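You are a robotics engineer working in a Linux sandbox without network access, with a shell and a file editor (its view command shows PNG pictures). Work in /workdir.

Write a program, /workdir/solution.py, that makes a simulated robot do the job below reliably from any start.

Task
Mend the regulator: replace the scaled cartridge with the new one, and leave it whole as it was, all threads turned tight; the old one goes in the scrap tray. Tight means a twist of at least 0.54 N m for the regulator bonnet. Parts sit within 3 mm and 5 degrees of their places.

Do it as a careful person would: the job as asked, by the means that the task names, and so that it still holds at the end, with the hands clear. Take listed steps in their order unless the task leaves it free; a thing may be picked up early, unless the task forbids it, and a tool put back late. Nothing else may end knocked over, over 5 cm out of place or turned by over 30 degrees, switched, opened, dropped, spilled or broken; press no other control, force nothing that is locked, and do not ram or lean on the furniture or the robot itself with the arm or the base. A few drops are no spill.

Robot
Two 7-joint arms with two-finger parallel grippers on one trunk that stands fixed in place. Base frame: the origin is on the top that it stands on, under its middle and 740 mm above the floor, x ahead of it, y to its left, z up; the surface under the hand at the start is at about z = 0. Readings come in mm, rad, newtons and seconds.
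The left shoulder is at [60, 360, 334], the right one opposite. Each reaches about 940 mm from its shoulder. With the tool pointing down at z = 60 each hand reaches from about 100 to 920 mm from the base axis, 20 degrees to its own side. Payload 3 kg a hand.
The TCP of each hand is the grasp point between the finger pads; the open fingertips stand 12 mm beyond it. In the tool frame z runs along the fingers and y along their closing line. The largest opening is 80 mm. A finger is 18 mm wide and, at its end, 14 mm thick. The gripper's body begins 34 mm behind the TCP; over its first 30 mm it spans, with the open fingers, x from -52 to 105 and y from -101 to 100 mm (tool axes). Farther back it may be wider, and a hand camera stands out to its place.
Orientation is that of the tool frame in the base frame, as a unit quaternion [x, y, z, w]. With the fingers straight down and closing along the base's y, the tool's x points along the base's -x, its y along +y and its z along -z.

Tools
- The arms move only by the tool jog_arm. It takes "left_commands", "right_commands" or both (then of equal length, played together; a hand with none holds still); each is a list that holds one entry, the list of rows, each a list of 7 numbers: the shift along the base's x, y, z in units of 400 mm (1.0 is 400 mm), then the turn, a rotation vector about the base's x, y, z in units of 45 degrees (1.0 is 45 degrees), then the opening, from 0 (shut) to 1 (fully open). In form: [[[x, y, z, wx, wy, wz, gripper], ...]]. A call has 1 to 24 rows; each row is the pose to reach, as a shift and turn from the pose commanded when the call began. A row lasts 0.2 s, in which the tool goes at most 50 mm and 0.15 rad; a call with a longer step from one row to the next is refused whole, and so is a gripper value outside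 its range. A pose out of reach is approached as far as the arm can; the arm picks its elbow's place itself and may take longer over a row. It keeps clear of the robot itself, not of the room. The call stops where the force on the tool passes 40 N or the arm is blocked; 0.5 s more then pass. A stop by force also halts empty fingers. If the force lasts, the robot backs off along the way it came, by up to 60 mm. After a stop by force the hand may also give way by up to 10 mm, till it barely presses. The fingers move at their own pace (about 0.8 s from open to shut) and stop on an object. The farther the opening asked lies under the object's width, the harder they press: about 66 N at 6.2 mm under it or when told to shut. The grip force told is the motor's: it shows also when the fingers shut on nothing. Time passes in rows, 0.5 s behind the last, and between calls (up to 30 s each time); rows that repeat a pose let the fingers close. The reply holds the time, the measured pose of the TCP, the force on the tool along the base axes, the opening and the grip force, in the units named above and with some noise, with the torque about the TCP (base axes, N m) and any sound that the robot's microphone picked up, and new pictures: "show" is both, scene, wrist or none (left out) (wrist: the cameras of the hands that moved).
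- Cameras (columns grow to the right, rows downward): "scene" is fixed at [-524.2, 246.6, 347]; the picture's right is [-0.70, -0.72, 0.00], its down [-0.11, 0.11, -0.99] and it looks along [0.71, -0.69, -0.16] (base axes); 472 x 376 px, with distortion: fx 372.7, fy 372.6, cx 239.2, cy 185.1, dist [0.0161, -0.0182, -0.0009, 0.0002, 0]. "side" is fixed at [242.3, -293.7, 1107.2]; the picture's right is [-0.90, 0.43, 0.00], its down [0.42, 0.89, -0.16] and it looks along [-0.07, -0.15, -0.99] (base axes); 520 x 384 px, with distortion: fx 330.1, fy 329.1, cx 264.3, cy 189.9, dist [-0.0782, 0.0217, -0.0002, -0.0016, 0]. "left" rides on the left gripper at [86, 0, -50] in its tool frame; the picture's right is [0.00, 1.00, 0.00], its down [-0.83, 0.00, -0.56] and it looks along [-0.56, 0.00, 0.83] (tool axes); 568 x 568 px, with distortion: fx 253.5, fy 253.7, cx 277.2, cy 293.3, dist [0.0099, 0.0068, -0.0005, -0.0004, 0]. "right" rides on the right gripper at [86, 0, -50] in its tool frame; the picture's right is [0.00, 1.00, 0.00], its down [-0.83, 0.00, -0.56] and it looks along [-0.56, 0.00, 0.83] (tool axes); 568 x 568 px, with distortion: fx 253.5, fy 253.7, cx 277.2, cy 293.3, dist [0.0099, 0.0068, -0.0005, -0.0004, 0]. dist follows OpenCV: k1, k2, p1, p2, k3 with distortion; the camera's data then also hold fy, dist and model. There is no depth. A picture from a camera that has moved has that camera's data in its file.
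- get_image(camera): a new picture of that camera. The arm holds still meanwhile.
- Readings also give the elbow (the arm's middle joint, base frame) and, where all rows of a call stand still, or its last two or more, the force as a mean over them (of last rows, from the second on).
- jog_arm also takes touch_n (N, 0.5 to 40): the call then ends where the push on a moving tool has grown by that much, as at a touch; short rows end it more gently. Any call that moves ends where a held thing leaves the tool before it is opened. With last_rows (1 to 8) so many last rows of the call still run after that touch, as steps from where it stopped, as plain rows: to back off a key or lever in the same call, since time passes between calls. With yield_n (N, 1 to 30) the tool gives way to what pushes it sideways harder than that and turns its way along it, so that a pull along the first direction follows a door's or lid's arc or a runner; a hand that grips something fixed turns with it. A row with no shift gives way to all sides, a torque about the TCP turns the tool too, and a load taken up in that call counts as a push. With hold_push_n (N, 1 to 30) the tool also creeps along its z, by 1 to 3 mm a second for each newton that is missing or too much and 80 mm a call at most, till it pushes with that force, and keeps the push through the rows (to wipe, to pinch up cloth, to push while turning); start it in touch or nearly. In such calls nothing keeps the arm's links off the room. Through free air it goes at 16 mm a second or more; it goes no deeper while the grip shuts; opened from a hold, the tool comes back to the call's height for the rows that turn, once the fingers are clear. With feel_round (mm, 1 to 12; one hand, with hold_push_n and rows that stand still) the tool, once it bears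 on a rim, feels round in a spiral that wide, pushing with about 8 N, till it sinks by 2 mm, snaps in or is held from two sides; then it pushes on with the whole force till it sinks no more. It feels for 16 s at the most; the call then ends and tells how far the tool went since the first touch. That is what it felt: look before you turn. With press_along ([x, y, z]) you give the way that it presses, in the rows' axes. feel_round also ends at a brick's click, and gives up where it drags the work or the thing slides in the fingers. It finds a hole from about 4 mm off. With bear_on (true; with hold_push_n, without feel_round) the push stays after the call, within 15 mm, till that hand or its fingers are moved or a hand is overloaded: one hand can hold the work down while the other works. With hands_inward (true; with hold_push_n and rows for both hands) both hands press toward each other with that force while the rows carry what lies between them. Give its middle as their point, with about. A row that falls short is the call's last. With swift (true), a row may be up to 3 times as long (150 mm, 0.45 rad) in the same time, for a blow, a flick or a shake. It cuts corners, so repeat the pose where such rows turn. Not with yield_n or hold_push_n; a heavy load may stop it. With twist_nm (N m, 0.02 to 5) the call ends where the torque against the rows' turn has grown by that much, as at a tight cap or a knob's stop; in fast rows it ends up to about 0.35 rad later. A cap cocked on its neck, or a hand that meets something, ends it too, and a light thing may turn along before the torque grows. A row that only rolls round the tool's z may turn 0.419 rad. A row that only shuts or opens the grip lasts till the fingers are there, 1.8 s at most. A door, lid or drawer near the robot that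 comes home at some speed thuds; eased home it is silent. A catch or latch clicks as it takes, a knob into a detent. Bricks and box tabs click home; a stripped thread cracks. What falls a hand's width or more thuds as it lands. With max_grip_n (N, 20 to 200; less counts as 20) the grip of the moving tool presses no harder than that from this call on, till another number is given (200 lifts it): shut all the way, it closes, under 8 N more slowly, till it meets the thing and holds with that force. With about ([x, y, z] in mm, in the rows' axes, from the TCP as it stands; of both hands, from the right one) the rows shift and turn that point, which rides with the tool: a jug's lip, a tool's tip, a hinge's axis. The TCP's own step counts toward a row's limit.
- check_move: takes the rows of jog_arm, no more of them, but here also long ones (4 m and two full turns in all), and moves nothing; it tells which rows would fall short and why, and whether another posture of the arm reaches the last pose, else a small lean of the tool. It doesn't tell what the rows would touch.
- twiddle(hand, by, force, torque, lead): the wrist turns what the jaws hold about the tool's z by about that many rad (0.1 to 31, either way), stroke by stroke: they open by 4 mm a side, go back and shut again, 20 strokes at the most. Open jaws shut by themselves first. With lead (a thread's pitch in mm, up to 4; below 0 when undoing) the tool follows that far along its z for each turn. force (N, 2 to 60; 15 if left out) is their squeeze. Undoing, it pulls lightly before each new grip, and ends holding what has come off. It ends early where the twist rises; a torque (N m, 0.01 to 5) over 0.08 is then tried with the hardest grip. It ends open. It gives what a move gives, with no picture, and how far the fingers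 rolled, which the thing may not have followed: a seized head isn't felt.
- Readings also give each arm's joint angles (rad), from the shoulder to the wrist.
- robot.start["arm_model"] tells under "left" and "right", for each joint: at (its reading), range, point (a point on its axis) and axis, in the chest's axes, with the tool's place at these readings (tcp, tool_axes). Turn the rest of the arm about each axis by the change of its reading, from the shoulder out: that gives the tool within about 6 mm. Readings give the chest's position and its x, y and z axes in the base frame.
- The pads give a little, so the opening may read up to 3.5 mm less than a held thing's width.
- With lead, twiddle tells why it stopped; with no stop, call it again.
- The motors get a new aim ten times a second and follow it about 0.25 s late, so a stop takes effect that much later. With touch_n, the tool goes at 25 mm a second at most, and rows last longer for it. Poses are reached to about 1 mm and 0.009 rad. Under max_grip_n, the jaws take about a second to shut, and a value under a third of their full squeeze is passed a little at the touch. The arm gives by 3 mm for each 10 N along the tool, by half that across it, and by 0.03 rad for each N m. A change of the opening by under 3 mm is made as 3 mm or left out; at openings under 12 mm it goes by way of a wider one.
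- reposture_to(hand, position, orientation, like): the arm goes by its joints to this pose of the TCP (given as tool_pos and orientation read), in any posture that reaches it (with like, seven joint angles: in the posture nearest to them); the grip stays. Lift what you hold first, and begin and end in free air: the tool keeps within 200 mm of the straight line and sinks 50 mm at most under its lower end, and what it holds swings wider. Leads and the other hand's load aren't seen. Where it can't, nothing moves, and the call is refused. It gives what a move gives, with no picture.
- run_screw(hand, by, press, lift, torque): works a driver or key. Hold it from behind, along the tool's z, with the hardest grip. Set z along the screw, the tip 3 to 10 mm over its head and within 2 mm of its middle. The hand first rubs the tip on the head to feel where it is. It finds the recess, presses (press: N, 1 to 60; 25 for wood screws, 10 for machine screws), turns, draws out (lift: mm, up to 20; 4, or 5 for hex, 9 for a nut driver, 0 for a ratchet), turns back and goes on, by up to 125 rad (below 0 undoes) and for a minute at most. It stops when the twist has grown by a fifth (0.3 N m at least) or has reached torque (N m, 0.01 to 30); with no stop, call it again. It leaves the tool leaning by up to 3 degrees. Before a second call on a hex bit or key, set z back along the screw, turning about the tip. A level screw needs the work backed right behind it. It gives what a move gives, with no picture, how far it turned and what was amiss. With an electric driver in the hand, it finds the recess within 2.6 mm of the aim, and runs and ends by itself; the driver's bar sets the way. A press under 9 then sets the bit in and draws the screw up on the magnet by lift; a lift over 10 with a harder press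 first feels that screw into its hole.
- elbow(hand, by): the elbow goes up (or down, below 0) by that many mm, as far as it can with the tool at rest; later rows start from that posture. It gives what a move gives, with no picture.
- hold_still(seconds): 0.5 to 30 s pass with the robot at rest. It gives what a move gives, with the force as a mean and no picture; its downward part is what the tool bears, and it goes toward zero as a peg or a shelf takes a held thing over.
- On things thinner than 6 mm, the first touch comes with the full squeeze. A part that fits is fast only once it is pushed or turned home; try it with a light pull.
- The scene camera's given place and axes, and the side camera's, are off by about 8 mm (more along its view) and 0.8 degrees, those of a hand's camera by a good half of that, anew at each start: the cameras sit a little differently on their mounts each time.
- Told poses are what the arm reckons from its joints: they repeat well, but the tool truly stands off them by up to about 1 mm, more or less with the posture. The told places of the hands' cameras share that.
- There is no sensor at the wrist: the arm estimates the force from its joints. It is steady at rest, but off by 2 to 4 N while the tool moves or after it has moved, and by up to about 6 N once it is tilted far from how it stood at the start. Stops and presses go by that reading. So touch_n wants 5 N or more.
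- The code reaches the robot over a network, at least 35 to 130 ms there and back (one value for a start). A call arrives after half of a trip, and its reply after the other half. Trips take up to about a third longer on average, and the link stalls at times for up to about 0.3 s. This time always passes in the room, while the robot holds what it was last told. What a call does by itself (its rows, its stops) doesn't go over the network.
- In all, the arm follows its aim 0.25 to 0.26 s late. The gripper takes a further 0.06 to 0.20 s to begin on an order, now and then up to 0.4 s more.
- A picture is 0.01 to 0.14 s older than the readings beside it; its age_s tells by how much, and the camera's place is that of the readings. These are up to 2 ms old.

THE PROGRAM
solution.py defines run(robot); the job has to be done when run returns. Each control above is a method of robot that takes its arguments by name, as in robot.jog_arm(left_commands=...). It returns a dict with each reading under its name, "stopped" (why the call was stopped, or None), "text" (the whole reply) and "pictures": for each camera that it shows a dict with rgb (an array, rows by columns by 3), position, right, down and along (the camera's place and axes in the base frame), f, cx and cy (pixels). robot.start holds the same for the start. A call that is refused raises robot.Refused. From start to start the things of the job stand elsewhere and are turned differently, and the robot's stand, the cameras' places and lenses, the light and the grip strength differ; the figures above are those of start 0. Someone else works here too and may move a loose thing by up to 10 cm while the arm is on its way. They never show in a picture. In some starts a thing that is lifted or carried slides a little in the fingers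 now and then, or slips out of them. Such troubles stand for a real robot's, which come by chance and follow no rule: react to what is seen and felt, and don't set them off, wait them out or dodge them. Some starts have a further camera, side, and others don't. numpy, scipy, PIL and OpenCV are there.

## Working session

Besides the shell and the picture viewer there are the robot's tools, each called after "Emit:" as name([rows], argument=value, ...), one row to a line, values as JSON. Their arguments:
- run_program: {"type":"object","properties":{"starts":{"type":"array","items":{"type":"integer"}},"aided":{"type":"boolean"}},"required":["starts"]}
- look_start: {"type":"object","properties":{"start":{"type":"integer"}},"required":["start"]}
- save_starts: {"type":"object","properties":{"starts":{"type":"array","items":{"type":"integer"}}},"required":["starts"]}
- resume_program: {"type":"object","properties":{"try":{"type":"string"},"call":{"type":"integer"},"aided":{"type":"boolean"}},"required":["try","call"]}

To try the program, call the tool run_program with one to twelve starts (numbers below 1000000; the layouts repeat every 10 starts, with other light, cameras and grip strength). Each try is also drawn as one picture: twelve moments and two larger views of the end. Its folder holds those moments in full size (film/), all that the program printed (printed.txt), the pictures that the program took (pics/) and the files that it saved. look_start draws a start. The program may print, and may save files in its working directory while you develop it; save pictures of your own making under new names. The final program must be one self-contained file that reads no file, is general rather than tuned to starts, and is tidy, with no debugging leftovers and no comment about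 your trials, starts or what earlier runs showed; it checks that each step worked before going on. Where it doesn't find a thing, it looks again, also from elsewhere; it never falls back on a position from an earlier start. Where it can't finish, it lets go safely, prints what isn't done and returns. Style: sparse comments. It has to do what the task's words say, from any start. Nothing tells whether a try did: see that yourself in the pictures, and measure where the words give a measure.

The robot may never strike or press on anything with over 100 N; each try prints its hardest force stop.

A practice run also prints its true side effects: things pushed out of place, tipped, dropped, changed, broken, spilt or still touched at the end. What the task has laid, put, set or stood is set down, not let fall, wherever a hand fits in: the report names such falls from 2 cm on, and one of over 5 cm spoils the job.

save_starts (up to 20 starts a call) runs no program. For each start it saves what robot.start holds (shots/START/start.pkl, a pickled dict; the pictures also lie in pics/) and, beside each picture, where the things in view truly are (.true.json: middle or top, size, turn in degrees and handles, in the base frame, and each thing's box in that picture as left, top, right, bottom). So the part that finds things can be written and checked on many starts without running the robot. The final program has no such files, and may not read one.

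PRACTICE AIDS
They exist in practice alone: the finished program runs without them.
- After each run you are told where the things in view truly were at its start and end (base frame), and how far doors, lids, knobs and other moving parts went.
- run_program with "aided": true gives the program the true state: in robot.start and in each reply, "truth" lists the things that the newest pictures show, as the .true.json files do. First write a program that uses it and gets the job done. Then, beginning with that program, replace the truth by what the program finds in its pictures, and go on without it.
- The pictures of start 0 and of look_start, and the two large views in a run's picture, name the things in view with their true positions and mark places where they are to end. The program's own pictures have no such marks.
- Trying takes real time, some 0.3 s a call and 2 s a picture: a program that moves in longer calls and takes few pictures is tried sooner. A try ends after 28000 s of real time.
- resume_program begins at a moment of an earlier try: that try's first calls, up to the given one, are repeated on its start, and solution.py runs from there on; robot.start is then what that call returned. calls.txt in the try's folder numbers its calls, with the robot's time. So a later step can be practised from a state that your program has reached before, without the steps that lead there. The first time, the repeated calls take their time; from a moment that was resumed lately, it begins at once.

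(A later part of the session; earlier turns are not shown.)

```bash
cd /workdir; cat src/e_job.py
```

```text
# The job

# How a part is taken: at which height of it, at what width, with what opening, with what turn of the hand from its axis and with
# what lean; width and turn may be left open. final is the lean at which it is then put in its place, None if it cannot be. Once
# it is held: its held point and its axis in the tool frame, and its Place with the yaw counted from the hand's.
Grasp = namedtuple('Grasp', 'hold width opening turn lean final point axis stance', defaults=(None,) * 3)


def straight(part, lean=0.0):
    return Grasp(part.hold, part.width, part.width + PLAY, None, lean, lean)


def loose(part, hold, opening, turn, lean):
    """A grasp that is only good for carrying; a part that lies askew turns in the fingers."""
    return Grasp(hold, None, opening, turn, lean, lean if part is OLD else None)


def span(part, hold, turn):
    """How wide a lying part is between the fingers."""
    heights = np.linspace(0, part.height, 50)
    points = (heights - hold + 1j * np.outer(np.linspace(-1, 1, 15), np.interp(heights, *zip(*part.profile)))) * np.exp(1j * turn)
    return 2 * abs(points.imag[abs(points.real) < 13]).max()


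def grasps(part, place):
    """A lying part is taken so that the hand can stand it up, if there is room for that."""
    if place.rise == UPRIGHT:
        askew = [loose(part, part.height - 14, 80, None, 0.0)] if place.z - part.hold > part.seat + 4 else []
        return [straight(part, lean) for lean in (0.0, 0.25, -0.35, 0.45, 0.7)] + askew
    tip = UPRIGHT - place.rise
    erecting = [straight(part, lean)._replace(turn=turn, final=lean + (tip if turn else -tip))
                for turn, lean in ((np.pi, -0.3), (0, 0.7), (0, 0.5), (np.pi, 0.0), (0, 0.0))]
    holds = [*product(part.waists, (0, 0.4, -0.4)), *product([part.height / 2], (UPRIGHT, 1.2, -1.2, 0.8, -0.8))]
    carrying = [loose(part, hold, min(span(part, hold, turn) + 14, 80), turn + flip, lean)
                for lean, (hold, turn), flip in product(sorted(np.arange(-6, 11) / 10, key=abs), holds, (0, np.pi))
                if span(part, hold, turn) < 72]
    return carrying if part is OLD else erecting + carrying


def tip_depth(lean):
    return FINGERTIP * np.cos(lean) + 9 * abs(np.sin(lean))


def grip_point(part, place, grasp):
    """The TCP for a grasp. A leaning fingertip is kept off the part's shoulder and off the bench; a loose grasp is shallow."""
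    along = grasp.hold - part.hold or max(tip_depth(grasp.final or 0) - FINGERTIP, 0)
    point = at(place.xy, place.z) + along * axis_of(place.yaw, place.rise)
    if grasp.turn is not None and not grasp.width:
        point -= (4 + 7 * np.sin(grasp.turn) ** 2) * down(place.yaw + grasp.turn, grasp.lean)[:, 2]
    return at(point, max(point[2], place.z - stance_of(part, place)[1] + tip_depth(grasp.lean) + 2))


class Job:
    def __init__(self, robot):
        self.robot = robot
        readings = dict(robot.start)
        self.hands = [Hand(robot, name, readings) for name in ('right', 'left')]
        self.views = [View(robot.start['pictures'][hand.name], hand, self.hands) for hand in self.hands]
        self.bench = Bench(self.hands)
        self.main = self.strokes = None
        self.scrapped, self.slack = False, 0
        self.tried_spots, self.tried_grasps = [], []

    # Getting about

    def other(self, hand):
        return self.hands[hand is self.hands[0]]

    def planner(self, hand, opening=None):
        """A planner for the arm as things are, or for a later opening and with the other arm at rest."""
        other = self.other(hand)
        posture = other.q if opening is None or other.resting else other.rest
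        return Planner(hand.arm, self.bench.shapes, (other.arm, posture), opening or hand.gap, bool(hand.part), self.slack)

    def station(self, hand, position, touch, yaw=None, lean=0.0, sweep=0.0, near=None, opening=58):
        return self.planner(hand, opening).station(hand.q if near is None else near, position, touch, yaw, lean, sweep)

    def best_station(self, hand, positions, touch, lean, near=None):
        stations = []
        for position in positions:
            stations.append(self.station(hand, position, touch, lean=lean, near=near))
            if stations[-1].room > 25:
                break
        return max(stations, key=lambda station: station.room)

    def choose_rest(self, hand):
        planner, regulator = self.planner(hand), self.bench.regulator[:2]
        places = at(hand.arm.shoulder, 440) + 390 * axis_of(np.sign(hand.arm.shoulder[1]) * np.array([1.0, 0.6, 0.2, -0.2]), 0)
        stations = [planner.station(hand.q, place, None) for place in places]
        hand.rest = max(stations, key=lambda station: min(station.room, 35) + min(norm(station.xy - regulator), 600) / 20).q

    def choose_main(self):
        """The arm and the stroke that turn the bonnet best."""
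        position = at(self.bench.regulator, BONNET.seat + BONNET.hold)
        for sweep, needed in ((2.6, 25), (1.8, 20), (1.2, 14), (0.8, 3)):
            options = [(self.station(hand, position, ['regulator'], sweep=sweep), hand) for hand in self.hands]
            strokes, main = max(options, key=lambda option: min(option[0].room, 45))
            if strokes.room >= needed:
                return strokes, main
        raise Trouble('neither arm can turn the bonnet')

    def retire(self, hand):
        if not hand.resting:
            hand.travel(self.planner(hand), hand.rest)

    def visit(self, hand, station):
        if station.room < 3:
            raise Trouble('a place is out of the clear reach of the arm')
        self.retire(self.other(hand))
        hand.travel(self.planner(hand), station.q)
        hand.perch = hand.q

    def check_way(self, hand, position, orientation, touch):
        way = [(between, orientation) for between in np.linspace(hand.pos, position, 5)]
        if self.planner(hand).follow(hand.q, way, touch)[0][0] < 0:
            raise Trouble('the way down is not clear')

    def descend(self, hand, position, orientation, touch):
        self.check_way(hand, position, orientation, touch)
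        hand.go(position, orientation, within=0.6, touch=BUMP)

    def rise(self, hand):
        """Straight up, or by the joints where the arm is too cramped for that."""
        try:
            if hand.pos[2] < HOVER - 5:
                hand.go(at(hand.aim, HOVER), hand.aim_rot, within=5)
        except Cramped:
            hand.travel(self.planner(hand), hand.perch)

    # Looking

    def look(self, hand):
        return View(self.robot.get_image(camera=hand.name)['pictures'][hand.name], hand, self.hands)

    def look_round(self, centres, close=False):
        """Views from above at these places, from one side after another; close views have nothing in their way."""
        for centre, yaw in product(centres, (0, UPRIGHT, -UPRIGHT, np.pi)):
            hands = sorted(self.hands, key=lambda hand: norm(hand.pos[:2] - centre))
            for height, hand in product((250, 400) if close else (400,), hands):
                position = at(centre, height) - (height - 140) / 2 * axis_of(yaw, 0)
                if not close or self.bench.in_sight(position + down(yaw) @ hand.camera_place, centre):
                    station = self.station(hand, position, None, yaw)
                    if station.room > 20:
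                        self.visit(hand, station)
                        yield self.look(hand)
                        break

    def survey(self):
        bench = self.bench
        for hand, way in zip(self.hands, (1, -1)):
            if hand.rest is None:
                hand.rest = hand.q
                hand.go(at(hand.pos - [np.clip(hand.pos[0] - 420, 0, 60), 0, 0], 440), hand.rot)
                for _ in range(2):
                    hand.shift((0, 0, 0), way * UPRIGHT * UP, turn_step=0.3)
                    self.views.append(self.look(hand))
                hand.rest = hand.q
            find_mount([view for view in self.views if view.hand is hand and view.gap > 70])
        views, more = list(self.views), self.look_round([(280, 0), (280, -280), (280, 280)])
        while not bench.read(views):
            view = next(more, None)
            if view is None:
                break
            views.append(view)
        if bench.regulator is None or bench.tray is None:
            raise Trouble('the regulator or the scrap tray is not to be seen', 4)
        for part in (OLD, SPRING, BONNET):
            bench.seat(part, part.seat)
        glimpses = [bench.seek(NEW, [view], bench.regulator, 800, NEW.stances[:1]) for view in views]
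        score, place = max(glimpses, key=lambda found: found[0])
        if score > 0.45:
            bench.put(NEW, place)
        else:
            self.find(NEW, bench.regulator[:2])
        bench.note_clutter(views)
        for hand in self.hands:
            self.choose_rest(hand)

    def find(self, part, near):
        """Looks over the bench until it is sure of a part, or else takes the likeliest; two closer views tell how it lies."""
        bench, examined, found = self.bench, [], []
        for view in self.look_round([near + (0, side) for side in (0, -300, 300)]):
            score, glimpse = bench.seek(part, [view], near, 800, part.stances, shunned=examined)
            if score < 0.25:
                continue
            views = list(islice(self.look_round([glimpse.xy], close=True), 2)) or [view]
            bench.carve([view] + views)
            score, place, seen = bench.identify(part, views, glimpse.xy)
            if seen is not part:
                bench.put(seen, place)
                continue
            examined.append(glimpse.xy)
            if score > 0.33:
                found.append((score - 0.1 * len(self.tried_at(part, place.xy, 50)), place))
                if found[-1][0] > 0.55:
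                    break
        if not found:
            raise Trouble(f'the {part.name} is not to be seen', 6)
        bench.put(part, max(found, key=lambda entry: entry[0])[1])

    def probe(self, part, press=False):
        """Feels with shut fingers whether and how high a part stands in the regulator, and may press it home."""
        hand, top = self.main, at(self.bench.regulator, part.seat + part.height + FINGERTIP)
        station = self.station(hand, top, ['regulator'])
        hand.set_opening(0)
        self.visit(hand, station)
        orientation = down(station.yaw)
        self.descend(hand, top + 42 * UP, orientation, ['regulator'])
        if hand.feel(top - 8 * UP, orientation, step=1.2, expected=top[2]):
            if press and hand.pos[2] > top[2] + 1.3:
                hand.go(hand.pos + 2 * UP, orientation)
                hand.feel(top - 17 * UP, orientation, FIRM, 1.0, top[2])
            self.bench.seat(part, part.seat + max(hand.pos[2] - top[2], 0))
        else:
            self.bench.take(part)
            self.bench.missing[part] = top[:2]
        self.rise(hand)

    def recall(self, part):
        """Finds a part that went missing. An old cartridge that was lost by the tray and is not on the bench lies in the tray."""
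        bench = self.bench
        if part in bench.missing and part in bench.stack:
            self.probe(part)
        if part in bench.missing:
            try:
                self.find(part, bench.missing[part])
            except Trouble:
                if part is not OLD or norm(bench.missing[part] - bench.tray[:2]) > STRAY:
                    raise
                self.scrapped = True

    def check_place(self, part, views, within):
        """Updates a part's place from the latest view; it has to be about where it was thought to be."""
        bench = self.bench
        was = bench.places[part]
        score, place = bench.seek(part, views[-1:], was.xy, 136, [stance_of(part, was)], was.yaw + np.linspace(-0.75, 0.75, 7))
        still = place and norm(place.xy - was.xy) < within and abs(wrap(place.yaw - was.yaw)) < 0.3
        if score < (0.2 if still else 0.33 if was.rise == UPRIGHT else 0.6):
            bench.lose(part, was.xy)
            raise Trouble(f'the {part.name} is not where it was')
        rim = round_rim(part, place[2:])
        pose, _ = trace(views if still else views[-1:], rim, np.r_[place.xy, place.yaw], ('thing', 'mat'), (5, 3, 2))
        bench.put(part, place._replace(xy=pose[:2], yaw=0.0 if place.rise == UPRIGHT else pose[2]))
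        if not still:
            raise Trouble(f'the {part.name} has been moved')

    # Picking up and setting down

    def approach(self, hand, part, station, grasp):
        """Brings the open fingers round a part, on the bench or in the regulator."""
        bench, inside = self.bench, part in self.bench.stack

        def pose(above):
            place = bench.places[part]
            yaw = station.yaw if grasp.turn is None else place.yaw + grasp.turn
            top = part.height - part.hold if place.rise == UPRIGHT else part.radius
            return grip_point(part, place, grasp) + (above + top if above else 0) * UP, down(yaw, grasp.lean)
        hand.open(grasp.opening)
        self.visit(hand, station)
        if not inside:
            views = [self.look(hand)]
            self.check_place(part, views, 15)
            self.descend(hand, *pose(38), [part.name])
            self.check_place(part, views + [self.look(hand)], 8)
        self.descend(hand, *pose(20), ['regulator' if inside else part.name])
        position, orientation = pose(0)
        if hand.feel(position, orientation, 8):
            if hand.pos[2] > position[2] + 6:
                hand.lost = part
                hand.open(hand.opening + 8)
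                raise Trouble(f'the fingers met something over the {part.name}')
            hand.go(at(position, hand.pos[2] + 1), orientation)

    def hold(self, hand, part, grasp):
        """Notes how the fingers hold a part, which now goes with the hand."""
        place = self.bench.places[part]
        point, axis = np.array([at(place.xy, place.z) - hand.pos, axis_of(place.yaw, place.rise)]) @ hand.rot
        point[1] = (part.hold - grasp.hold) * axis[1]
        stance = place._replace(yaw=place.yaw - hand.yaw, z=stance_of(part, place)[1])
        hand.grasp = grasp._replace(point=point, axis=axis, stance=stance)
        self.bench.take(part)

    def pick(self, hand, part, station, grasp):
        """A part on the bench is drawn a little away from what it may lean on."""
        self.approach(hand, part, station, grasp)
        hand.grip(part, grasp.width)
        inside, away = part in self.bench.stack, self.bench.way_out(part)
        self.hold(hand, part, grasp)
        if hand.shift(40 * UP, step=2.5) if inside else hand.shift(25 * UP + away, touch=BUMP + 4):
            hand.lost = part
            hand.release()
            raise Trouble(f'the {part.name} did not come up')
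        self.rise(hand)

    def tried_at(self, part, xy, within=20):
        return [grasp for was, there, grasp in self.tried_grasps if was is part and norm(there - xy) < within]

    def ranked_grasps(self, part, touch):
< truncated lines 301-340 >
...        hand.lost = part
                self.tried_grasps.append((part, self.bench.places[part].xy, ()))
                self.descend(hand, start, orientation, [])
                hand.toward(end, orientation, step=3.0, touch=BUMP)
                return True
        return False

    def choose_grasp(self, part, goals, touch):
        """A hand, a grasp and its station, and a station at one of the goals if the part's held point can be put there."""
        place = self.bench.places[part]
        beside = ['regulator' if part in self.bench.stack else part.name]
        best, hands = (-np.inf,), (self.main, self.other(self.main))
        for n, ((most, handicap, grasp), hand) in enumerate(product(self.ranked_grasps(part, beside), hands)):
            if most > best[0] + 1 + n / 10:
                yaw = None if grasp.turn is None else place.yaw + grasp.turn
                source = self.station(hand, grip_point(part, place, grasp), beside, yaw, grasp.lean, opening=grasp.opening)
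                placing = grasp.final is not None
                goal = source.room >= 3 and placing and self.best_station(hand, goals, touch, grasp.final, source.q)
                direct = goal and goal.room >= 6
                merit = min(source.room, goal.room if direct else 20, 20) - handicap - 20 * (placing and not direct)
                if source.room >= 3 and merit > best[0]:
                    best = merit, hand, grasp, source, direct and goal
        return best[1:]

    def lift(self, part, goals, touch):
        """Picks a part up; gives the hand and its station at a goal. What defies the fingers is pushed for the next try."""
        xy, on_bench = self.bench.places[part].xy, part not in self.bench.stack
        stubborn = len(self.tried_at(part, xy)) % 4 == 3
        try:
            for self.slack in (0, 6, 12):
                choice = self.choose_grasp(part, goals, touch)
                if on_bench and (stubborn or not choice) and self.nudge(part):
                    break
                if choice:
                    hand, grasp, source, goal = choice
                    self.tried_grasps.append((part, xy, grasp))
                    self.pick(hand, part, source, grasp)
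                    return hand, goal
        finally:
            self.slack = 0
        self.bench.lose(part, xy)
        raise Trouble(f'the {part.name} is out of clear reach', 3)

    def fetch(self, part, goals, touch):
        """A part that cannot be taken to a goal at once is put in the open, for the next try."""
        hand, goal = self.lift(part, goals, touch)
        if not goal:
            self.park(hand, self.hands)
            raise Trouble(f'the {part.name} cannot be taken all the way')
        return hand, goal

    def set_down(self, hand, station, z, touch, within):
        """Lowers the held part until it rests, which should be on a top at the height z; gives its Place."""
        part, grasp, orientation = hand.part, hand.grasp, down(station.yaw, station.lean)
        position = at(station.xy, z + grasp.stance.z - (orientation @ grasp.point)[2])
        self.check_way(hand, position + 24 * UP, orientation, touch)
        early = hand.feel(position + 24 * UP, orientation, BUMP, 35.0)
        touched = early or hand.feel(at(position, z), orientation, step=0.8, expected=position[2])
        if not touched or hand.pos[2] > position[2] + within:
            raise Trouble(f'the {part.name} did not come to rest')
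        yaw = 0.0 if grasp.stance.rise == UPRIGHT else grasp.stance.yaw + hand.yaw
        place = Place((hand.pos + hand.rot @ grasp.point)[:2], yaw, grasp.stance.rise, z + grasp.stance.z)
        hand.release()
        return place

    def lay_ready(self, hand, positions):
        """A station at which a lying part is put down so that the next grasp has room to stand it up."""
        stance = hand.grasp.stance
        for position, grasp, taker in product(positions, grasps(hand.part, stance)[:3], self.hands):
            source = self.station(taker, position, [], lean=grasp.lean)
            if source.room > 18:
                station = self.station(hand, position, [], source.yaw - grasp.turn - stance.yaw, hand.grasp.lean)
                if station.room > 10:
                    return station
        return None

    def park(self, hand, takers=None):
        """Puts the held part on the mat, the way it was when picked up."""
        part, stance = hand.part, hand.grasp.stance
        spots = []
        for xy in self.bench.spots(takers or [hand]):
            if len(spots) < 12 and all(norm(xy - other) > 60 for other in spots + self.tried_spots):
                spots.append(xy)
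        if not spots:
            raise Trouble(f'no free place for the {part.name}')
        positions = [at(xy, max(stance.z, 17)) for xy in spots]
        station = None if stance.rise == UPRIGHT else self.lay_ready(hand, positions)
        station = station or self.best_station(hand, positions, [], hand.grasp.lean)
        self.tried_spots.append(station.xy)
        self.visit(hand, station)
        if not self.bench.is_bare(self.look(hand), station.xy):
            raise Trouble(f'no free place for the {part.name}')
        self.bench.put(part, self.set_down(hand, station, 0, [], part.height))
        self.rise(hand)

    def fit(self, part, blocked, seated, force=LIGHT):
        """Lowers a part into the regulator until its foot is at the height seated; where it lands at blocked, feels round."""
        self.recall(part)
        if self.bench.foot(part) < seated + 4:
            return
        goal = at(self.bench.regulator, seated + part.hold)
        hand, station = self.fetch(part, [goal], ['regulator'])
        self.visit(hand, station)
        orientation = down(station.yaw, station.lean)
        home = goal - orientation @ hand.grasp.point
        self.descend(hand, home + (blocked - seated + 15) * UP, orientation, ['regulator'])
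        for offset in SEARCH:
            hand.go(at(home + offset, hand.pos[2]), orientation, within=0.5)
            hand.feel(home + offset - (8 + force / 3) * UP, orientation, force, 1.0, home[2])
            # A part that has slid in the fingers hangs lower, so that the hand stops higher.
            if hand.pos[2] - home[2] < min(blocked - seated - 3.5, 16):
                self.bench.seat(part, seated)
                hand.release()
                self.rise(hand)
                return
            hand.shift(4 * UP)
        raise Trouble(f'the {part.name} does not go in')

    # The bonnet's thread

    def reach_bonnet(self):
        if self.main is None:
            strokes, hand = self.choose_main()
            self.visit(hand, strokes)
            views = []
            for way in (-0.4, 0.4):
                hand.go(at(strokes.xy, HOVER), down(strokes.yaw + way * strokes.sweep))
                views.append(self.look(hand))
            self.bench.see_regulator(views)
            self.strokes, self.main = strokes, hand
        self.approach(self.main, BONNET, self.strokes, straight(BONNET))
        return self.main, self.strokes

    def regrip(self, way):
        """Takes the bonnet afresh, at this share of the stroke from its middle."""
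        hand, place = self.main, self.bench.places[BONNET]
        hand.open(BONNET.width + PLAY)
        hand.tie_aim()
        hand.go(at(place.xy, place.z), down(self.strokes.yaw + way * self.strokes.sweep), turn_step=0.14)
        hand.grip(BONNET, BONNET.width)

    def follow_thread(self, turn):
        self.bench.seat(BONNET, np.clip(self.bench.foot(BONNET) + LEAD * turn / TURN, BONNET.seat, THREAD_START + 1))

    def centre(self, grips):
        """Shut fingers stand evenly about the bonnet, which tells where its axis is along their closing line."""
        hand, pose = self.main, self.bench.regulator
        grips.append((hand.rot[:2, 1], hand.pos[:2]))
        lines = np.array([line for line, _ in grips])
        offsets = np.array([line @ (xy - pose[:2]) for line, xy in grips])
        self.bench.move_regulator(pose + at(np.linalg.solve(lines.T @ lines + 0.02 * np.eye(2), lines.T @ offsets), 0))

    def unscrew(self):
        hand, strokes = self.reach_bonnet()
        grips = []
        for way in (0.5, -0.1):
            self.regrip(way)
            self.centre(grips)
        for stroke in range(int(6 * TURN / strokes.sweep)):
            self.regrip(-0.5)
            self.centre(grips)
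            if hand.shift((LEAD * strokes.sweep / TURN + 1.5) * UP, strokes.sweep * UP, turn_step=0.25 if stroke else 0.1):
                raise Trouble('the bonnet does not turn')
            self.centre(grips)
            self.follow_thread(strokes.sweep)
            if self.bench.foot(BONNET) > THREAD_START - 2 and not hand.shift(12 * UP, step=1.5, touch=7):
                self.bench.seat(BONNET, hand.pos[2] - BONNET.hold)
                self.hold(hand, BONNET, straight(BONNET))
                self.rise(hand)
                return
        raise Trouble('the bonnet does not come off')

    def tighten(self, slack):
        """Turns on in small steps while the thread resists; True once it is tight, or the fingers slip at a twist high enough."""
        hand, twists = self.main, []
        for _ in range(11):
            force = hand.force
            # An arm that has begun to shudder calms down when the fingers let go.
            if hand.shift((0, 0, 0), -0.04 * UP) or norm(hand.force - force) > 7:
                return False
            twists.append(hand.twist - slack)
            if min(twists[-2:]) > TIGHT - 0.1 and twists[-1] > TIGHT and len(twists) > 1:
                return True
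            if len(twists) > 2 and max(twists[-3:]) < 0.25:
                return False
        return np.mean(sorted(twists)[-5:]) > TIGHT - 0.12

    def screw_on(self):
        self.fit(BONNET, 89, THREAD_START)
        hand, strokes = self.reach_bonnet()
        slack = []
        for _ in range(int(7 * TURN / strokes.sweep)):
            self.regrip(0.5)
            slack.append(hand.twist)
            left, before = self.bench.foot(BONNET) - BONNET.seat, hand.yaw
            stopped = hand.shift(-(LEAD * strokes.sweep / TURN + 0.7) * UP, -strokes.sweep * UP,
                                 turn_step=0.16 if left > 1.5 else 0.1, twist_nm=0.3)
            turn = (before - hand.yaw + 0.3) % TURN - 0.3
            self.follow_thread(-turn)
            if stopped and turn < strokes.sweep - 0.45 and self.tighten(np.mean(slack)):
                if left - LEAD * turn / TURN > 2.5:
                    break
                hand.open(BONNET.width + PLAY)
                self.rise(hand)
                return
        hand.open(BONNET.width + PLAY)
        self.rise(hand)
        self.unscrew()
        raise Trouble('the bonnet does not run home on its thread')

    # The steps

    def take_bonnet_off(self):
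        self.recall(BONNET)
        if BONNET in self.bench.stack:
            self.unscrew()
            self.park(self.main)

    def take_spring_out(self):
        self.recall(SPRING)
        if SPRING in self.bench.stack:
            hand, _ = self.lift(SPRING, [at(self.bench.regulator, SPRING.seat + SPRING.hold)], ['regulator'])
            self.park(hand)

    def scrap_old(self):
        def places():
            return placed([(0, 0, 0), (0, 25, 0), (0, -25, 0), (12, 0, 0), (-12, 0, 0)], bench.tray) + (RAISED + height) * UP
        bench = self.bench
        self.recall(OLD)
        if self.scrapped:
            return
        _, height = stance_of(OLD, bench.places[OLD])
        hand, station = self.fetch(OLD, places(), ['tray'])
        for _ in range(4):
            self.visit(hand, station)
            bench.see_tray(self.look(hand))
            if norm(places()[:, :2] - station.xy).min() < 10:
                bench.put(OLD, self.set_down(hand, station, RAISED, ['tray'], 14))
                self.scrapped = True
                self.rise(hand)
                return
            station = self.best_station(hand, places(), ['tray'], station.lean)
        raise Trouble('the scrap tray does not stay in its place')

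    def fit_new(self):
        self.fit(NEW, 74, NEW.seat, FIRM)
        self.check_home(NEW, press=True)

    def fit_spring(self):
        self.fit(SPRING, 93, SPRING.seat)
        self.check_home(SPRING)

    def check_home(self, part, press=False):
        self.probe(part, press)
        if self.bench.foot(part) > part.seat + 2.5:
            raise Trouble(f'the {part.name} does not go home')

    def stand_clear(self):
        for hand in self.hands:
            self.retire(hand)

    def recover(self):
        """After a trouble: the hands come up, and a part that is still held goes onto the bench."""
        for hand in self.hands:
            if hand.lost:
                self.bench.lose(hand.lost, hand.pos[:2], STRAY)
                hand.lost = None
            if hand.part in self.bench.stack:
                hand.release()
            self.rise(hand)
            if hand.part:
                self.park(hand)

    def let_go(self):
        """Lowers what cannot be parked onto whatever is under it."""
        for hand in self.hands:
            if hand.part and hand.feel(at(hand.pos, 0), hand.aim_rot):
                hand.release()
                self.rise(hand)

    def attempt(self, step, tries):
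        """Gives None when the step has worked, else its last trouble."""
        trouble = None
        while tries > 0:
            try:
                if trouble:
                    self.recover()
                return step()
            except Trouble as found:
                trouble = found
                tries -= found.tries
        return trouble

    def run(self):
        steps = [('find the regulator, the scrap tray and the new cartridge', self.survey, 8),
                 ('take the bonnet off', self.take_bonnet_off, 8),
                 ('take the spring out', self.take_spring_out, 8),
                 ('put the old cartridge in the scrap tray', self.scrap_old, 16),
                 ('fit the new cartridge', self.fit_new, 16),
                 ('fit the spring', self.fit_spring, 16),
                 ('screw the bonnet on tight', self.screw_on, 16),
                 ('move the hands clear', self.stand_clear, 3)]
        while steps:
            _, step, tries = steps[0]
            trouble = self.attempt(step, tries)
            if not trouble:
                steps.pop(0)
            elif self.attempt(self.recover, 3):
                self.attempt(self.let_go, 1)
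                break
            elif step == self.scrap_old and not self.bench.stack:
                # An old cartridge that lies awkwardly waits until the other parts are off the bench.
                steps.insert(-1, steps.pop(0))
            else:
                break
        if steps:
            print(f'Stopped, as {trouble}. Not done: ' + '; '.join(name for name, _, _ in steps) + '.')


def run(robot):
    Job(robot).run()
```

```bash
cd /workdir; sed -n 295,345p src/e_job.py; cat src/a_head.py src/c_hand.py
```

```text
        self.rise(hand)

    def tried_at(self, part, xy, within=20):
        return [grasp for was, there, grasp in self.tried_grasps if was is part and norm(there - xy) < within]

    def ranked_grasps(self, part, touch):
        """The grasps that leave the hand room, each with the most that it may be worth and what speaks against it."""
        place = self.bench.places[part]
        tried, ranked = self.tried_at(part, place.xy), []
        for grasp in grasps(part, place):
            room = 20
            handicap = 8 * (grasp.final is None) + sum(5 * (grasp[:3] == other[:3]) + 7 * (grasp == other) for other in tried)
            if grasp.turn is not None:
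                pose = grip_point(part, place, grasp), down(place.yaw + grasp.turn, grasp.lean)
                room = min(self.planner(self.main, grasp.opening).hand_room(*pose, touch), room)
                handicap += 5 * abs(np.sin(2 * grasp.turn))
            if room >= 3:
                ranked.append((room - handicap, handicap, grasp))
        return sorted(ranked, key=lambda entry: -entry[0])

    def ranked_pushes(self, part):
        """Straight strokes of the shut fingers that move a part toward the open, as start, end, yaw and lean."""
        bench, place = self.bench, self.bench.places[part]
        planner, ranked = self.planner(self.main, 1), []
        for way in axis_of(np.arange(16) * TURN / 16, 0):
            behind, ahead = (middle_of(part, place) + np.outer(np.arange(0, 81, 4), side * way) for side in (-1, 1))
            stroke = np.array([behind[np.argmax(part_shape(part, place)(behind) > 20)], ahead[10]])
            free = np.minimum(bench.apart(ahead[:, :2], [part.name], 25), bench.lookup(bench.inside(bench.top), ahead) - 60)
            if free.min() > min(free[0] - 4, 30):
                for yaw, lean in product(np.arange(16) * TURN / 16, (0.0, 0.25, -0.25, 0.5, -0.5, 0.75, 1.0)):
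                    start, end = stroke + (tip_depth(lean) + part.radius / 4 - 3) * UP
                    orientation = down(yaw, lean)
                    room = min(planner.hand_room(start, orientation, []), planner.hand_room(end, orientation, [part.name]))
                    if room >= 3:
                        ranked.append((min(room, 15) + min(free[-1], 90) / 5 + RANDOM.uniform(0, 8), start, end, yaw, lean))
        return [entry[1:] for entry in sorted(ranked, key=lambda entry: -entry[0])]

    def nudge(self, part):
        for (start, end, yaw, lean), hand in product(self.ranked_pushes(part)[:50], self.hands):
            station, orientation = self.station(hand, start, [], yaw, lean, opening=1), down(yaw, lean)
            corners = [at(start, HOVER), start, end, at(end, HOVER)]
            way = [(between, orientation) for a, b in zip(corners, corners[1:]) for between in np.linspace(a, b, 4)]
            if station.room >= 3 and min(self.planner(hand, 1).follow(station.q, way, [part.name])[:2]) >= 3:
                hand.set_opening(0)
                self.visit(hand, station)
                hand.lost = part
                self.tried_grasps.append((part, self.bench.places[part].xy, ()))
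                self.descend(hand, start, orientation, [])
                hand.toward(end, orientation, step=3.0, touch=BUMP)
                return True
        return False
"""Replaces the cartridge of a pressure regulator. Lengths are in mm, angles in rad."""
from collections import namedtuple
from functools import lru_cache
from itertools import islice, product

import cv2
import numpy as np
from scipy.ndimage import binary_opening
from scipy.optimize import least_squares
from scipy.spatial import cKDTree
from scipy.spatial.transform import Rotation

UP = np.array([0.0, 0.0, 1.0])
TURN = 2 * np.pi
UPRIGHT = np.pi / 2
HOVER = 215.0
LEAD = 2.0
THREAD_START = 71.0
TIGHT = 0.88
LIGHT, BUMP, FIRM = 6.0, 13.0, 32.0
SOFT_GRIP, FULL_GRIP = 30.0, 200.0
CREEP = 0.35
FINGERTIP = 12.0
PLAY = 24.0
RAISED = 4.5
STRAY = 130.0
SIGHT_STEP = np.pi / 18
ANY_YAW = np.arange(24) * TURN / 24
RANDOM = np.random.default_rng(0)
SEARCH = [np.array([np.cos(a), np.sin(a), 0]) * r for r, n in ((0, 1), (1.6, 6), (3.2, 12)) for a in np.arange(n) * TURN / n]


class Trouble(Exception):
    """A step did not work; it uses up so many of the step's tries."""

    def __init__(self, what, tries=1):
        super().__init__(what)
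        self.tries = tries


def spin(yaw):
    return Rotation.from_rotvec(np.multiply.outer(yaw, UP)).as_matrix()


def down(yaw, lean=0.0):
    """Fingers down; a positive lean lifts the camera's side of the hand."""
    return spin(yaw) @ Rotation.from_rotvec([0, lean + np.pi, 0]).as_matrix()


def wrap(angle):
    return (angle + np.pi) % TURN - np.pi


def at(xy, z):
    return np.array([xy[0], xy[1], z], float)


def norm(v):
    return np.sqrt(np.einsum('...i,...i', v, v))


def unit(v):
    return v / np.maximum(norm(v), 1e-9)[..., None]


def ramp(value, zero, one):
    return np.clip((np.float32(value) - zero) / (one - zero), 0, 1)


def placed(points, pose):
    """Points of a thing's own frame in the base frame; pose is x, y, yaw."""
    return np.asarray(points, float) @ spin(pose[2]).T + at(pose, 0)


# A part is round, with profile as (height, radius) pairs. The fingers take it at the height hold, where it has this width, or
# else at one of its waists; seat is its foot's height in the regulator. A stance is the rise of its axis and the height of the
# held point over the top that it rests on.
Part = namedtuple('Part', 'name radius height hold width waists seat profile colour stances')
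BONNET = Part('bonnet', 28, 82, 56, 33.8, (48, 7, 75), 65,
              ((0, 27.5), (13, 27.5), (36, 17), (60, 17), (60, 9.5), (75, 9.5), (75, 3), (82, 3)),
              'brass', ((UPRIGHT, 56), (-0.21, 18)))
SPRING = Part('spring', 12, 42, 33, 24.3, (21, 6, 36), 78, ((0, 12), (42, 12)), 'wiry', ((UPRIGHT, 33), (0, 12.5)))
NEW = Part('new cartridge', 20, 56, 53.5, 14.5, (22, 7, 54), 38,
           ((0, 13.4), (36, 13.4), (36, 19.7), (39.5, 19.7), (39.5, 7.2), (56, 7.2)), 'motley', ((UPRIGHT, 53.5), (0.17, 22.5)))
# Verdigris makes the old cartridge's stem look like the mat.
OLD = NEW._replace(name='old cartridge', profile=NEW.profile[:4], colour='brown')

# Where a part's held point is, and which way its axis runs from foot to top.
Place = namedtuple('Place', 'xy yaw rise z')


def stance_of(part, place):
    return place.rise, dict(part.stances)[place.rise]


def axis_of(yaw, rise):
    return spin(yaw) @ [np.cos(rise), 0, np.sin(rise)]


def middle_of(part, place):
    return at(place.xy, place.z) + (part.height / 2 - part.hold) * axis_of(place.yaw, place.rise)

# Moving a hand

class Refusal(Trouble):
    """The robot did not take a call."""


class Cramped(Trouble):
    """The arm fell short of a pose."""


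class Hand:
    """One arm with its gripper and camera; readings is shared by both and always holds the latest reply."""

    def __init__(self, robot, name, readings):
        self.robot, self.name, self.readings = robot, name, readings
        self.arm = Arm(robot.start, name)
        self.opening, self.aim, self.aim_rot = min(self.gap, 80), self.pos, self.rot
        self.part = self.grasp = self.lost = None
        camera = robot.start['pictures'][name]
        self.camera_place = (camera['position'] - self.pos) @ self.rot
        self.camera_axes = np.array([camera[key] for key in ('right', 'down', 'along')]) @ self.rot
        self.mount = np.zeros(6)
        self.rest = self.perch = None

    def read(self, key):
        return np.array(self.readings[f'{self.name}_{key}'], float)

    pos = property(lambda self: self.read('tool_pos'))
    rot = property(lambda self: Rotation.from_quat(self.read('orientation')).as_matrix())
    yaw = property(lambda self: np.arctan2(-self.rot[0, 1], self.rot[1, 1]))
    q = property(lambda self: self.read('joint angles'))
    gap = property(lambda self: float(self.read('finger_gap')))
    force = property(lambda self: self.read('force'))
    resting = property(lambda self: abs(self.q - self.rest).max() < 0.35)
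    twist = property(lambda self: self.read('ft_torque')[2])

    def call(self, control, **arguments):
        try:
            reply = getattr(self.robot, control)(**arguments)
        except self.robot.Refused as refusal:
            raise Refusal(f'a move was refused ({refusal})')
        self.readings.update(reply)
        if reply['stopped']:
            self.aim, self.aim_rot = self.pos, self.rot
        if self.part and self.gap < 7:
            self.lost, self.part = self.part, None
            raise Trouble(f'the {self.lost.name} slipped out of the fingers')
        if 'blocked' in (reply['stopped'] or ''):
            self.arm.elbow_room += 60
            raise Trouble(f'the {self.name} arm was blocked', 6)
        return reply['stopped']

    def jog(self, shifts, turns, **options):
        """Rows of shifts and turns from the aim, which is the pose last commanded; gives the reason of a stop."""
        rows = np.c_[shifts / 400, turns / (np.pi / 4), np.full(len(shifts), self.opening / 80)].tolist()
        self.aim = self.aim + shifts[-1]
        self.aim_rot = Rotation.from_rotvec(turns[-1]).as_matrix() @ self.aim_rot
        return self.call('jog_arm', **{f'{self.name}_commands': [rows]}, **options)

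    def tie_aim(self):
        """Without a load the hand stands within a hair of its aim."""
        self.aim = np.clip(self.aim, self.pos - 0.7, self.pos + 0.7)
        turn = Rotation.from_matrix(self.aim_rot @ self.rot.T).as_rotvec()
        self.aim_rot = Rotation.from_rotvec(np.clip(turn, -0.007, 0.007)).as_matrix() @ self.rot

    def shift(self, by, turn=(0, 0, 0), step=35.0, turn_step=0.13, shares=None, touch=None, **options):
        """Moves in even steps, or through the given shares of the way."""
        by, turn, slack = np.array(by, float), np.array(turn, float), self.force
        if shares is None:
            shares = np.linspace(0, 1, int(max(norm(by) / step, norm(turn) / turn_step)) + 2)
        for first in range(0, len(shares) - 1, 22):
            if touch:
                options['touch_n'] = float(np.clip(touch - (slack - self.force) @ unit(by), 5, touch))
            rows = shares[first + 1:first + 23] - shares[first]
            rows = np.append(rows, rows[-1])
            stopped = self.jog(np.outer(rows, by), np.outer(rows, turn), **options)
            if stopped:
                return stopped
        return None

    def toward(self, position, orientation, **options):
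        return self.shift(position - self.aim, Rotation.from_matrix(orientation @ self.aim_rot.T).as_rotvec(), **options)

    def go(self, position, orientation, within=2.0, **options):
        """A straight move through free air."""
        for _ in range(3):
            stopped = self.toward(position, orientation, **options)
            if stopped:
                raise Trouble(f'the {self.name} hand was stopped on its way ({stopped})')
            self.tie_aim()
            if norm(position - self.aim) < within:
                return
        if norm(position - self.aim) > 3:
            raise Cramped(f'the {self.name} hand did not reach its aim')

    def feel(self, position, orientation, force=LIGHT, step=2.0, expected=np.inf):
        """Goes down until it touches at the expected height, or twice at another; False if the way was free."""
        # Speed and a hard grip both turn a touch into a jolt.
        options = {'max_grip_n': SOFT_GRIP} if self.part and force <= LIGHT else {}
        likely = np.array([expected])
        for _ in range(6):
            length, way = norm(position - self.aim) + 1e-3, [0.0]
            while way[-1] < length:
                above = self.aim[2] - way[-1] - likely
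                way.append(way[-1] + (CREEP if np.any((above < 2 + step) & (above > -2 - force / 3)) else step))
            if not self.toward(position, orientation, shares=np.divide(way, length).clip(0, 1), touch=force, **options):
                return False
            if abs(self.pos[2] - likely).min() < 1.8:
                break
            likely, step = np.array([expected, self.pos[2]]), min(step, 1.3)
            self.aim[:2] = position[:2]
            self.shift(2.5 * UP)
        return True

    def set_opening(self, opening):
        self.opening = float(min(opening, 80))
        if opening:
            self.part = None
        options = {} if opening else {'max_grip_n': FULL_GRIP}
        self.jog(np.zeros((3, 3)), np.zeros((3, 3)), **options)

    def open(self, opening):
        for _ in range(3):
            self.set_opening(opening)
            if self.gap > self.opening - 4:
                return

    def release(self):
        self.open(self.gap + PLAY)

    def grip(self, part, width):
        opening = self.opening
        self.set_opening(0)
        if abs(self.gap - width) > 3 if width else self.gap < 9:
            self.lost = part
            self.open(opening)
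            raise Trouble(f'the fingers did not find the {part.name}')
        self.part = part

    def travel(self, planner, goal):
        """Goes by the joints along a planned path, and plans again where the arm has strayed from it."""
        for _ in range(10):
            last = self.q
            for corner in planner.path(last, goal):
                count = int(max(abs(corner - last)[:6].max() / 0.6, abs(corner - last)[6] / 1.2)) + 1
                if not all(self.step(planner, q) for q in np.linspace(last, corner, count + 1)[1:]):
                    break
                last = corner
            if norm(self.pos - self.arm.pose(goal)[0]) < 5 and abs(self.q - goal).max() < 0.7:
                return
        raise Trouble(f'the {self.name} arm did not keep to its path')

    def step(self, planner, q):
        position, orientation = self.arm.pose(q)
        try:
            stopped = self.call('reposture_to', hand=self.name, position=position.tolist(), like=q.tolist(),
                                orientation=Rotation.from_matrix(orientation).as_quat().tolist())
        except Refusal:
            # Close to the robot itself only plain moves are taken.
            poses = [self.arm.pose(between) for between in np.linspace(self.q, q, 4)[1:]]
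            if planner.follow(self.q, poses, None)[0][0] < -5:
                raise
            for pose in poses:
                self.go(*pose)
        else:
            if stopped:
                raise Trouble(f'the {self.name} arm was stopped on its way ({stopped})')
            self.aim, self.aim_rot = position, orientation
        return abs(self.q - q).max() < 0.35
```

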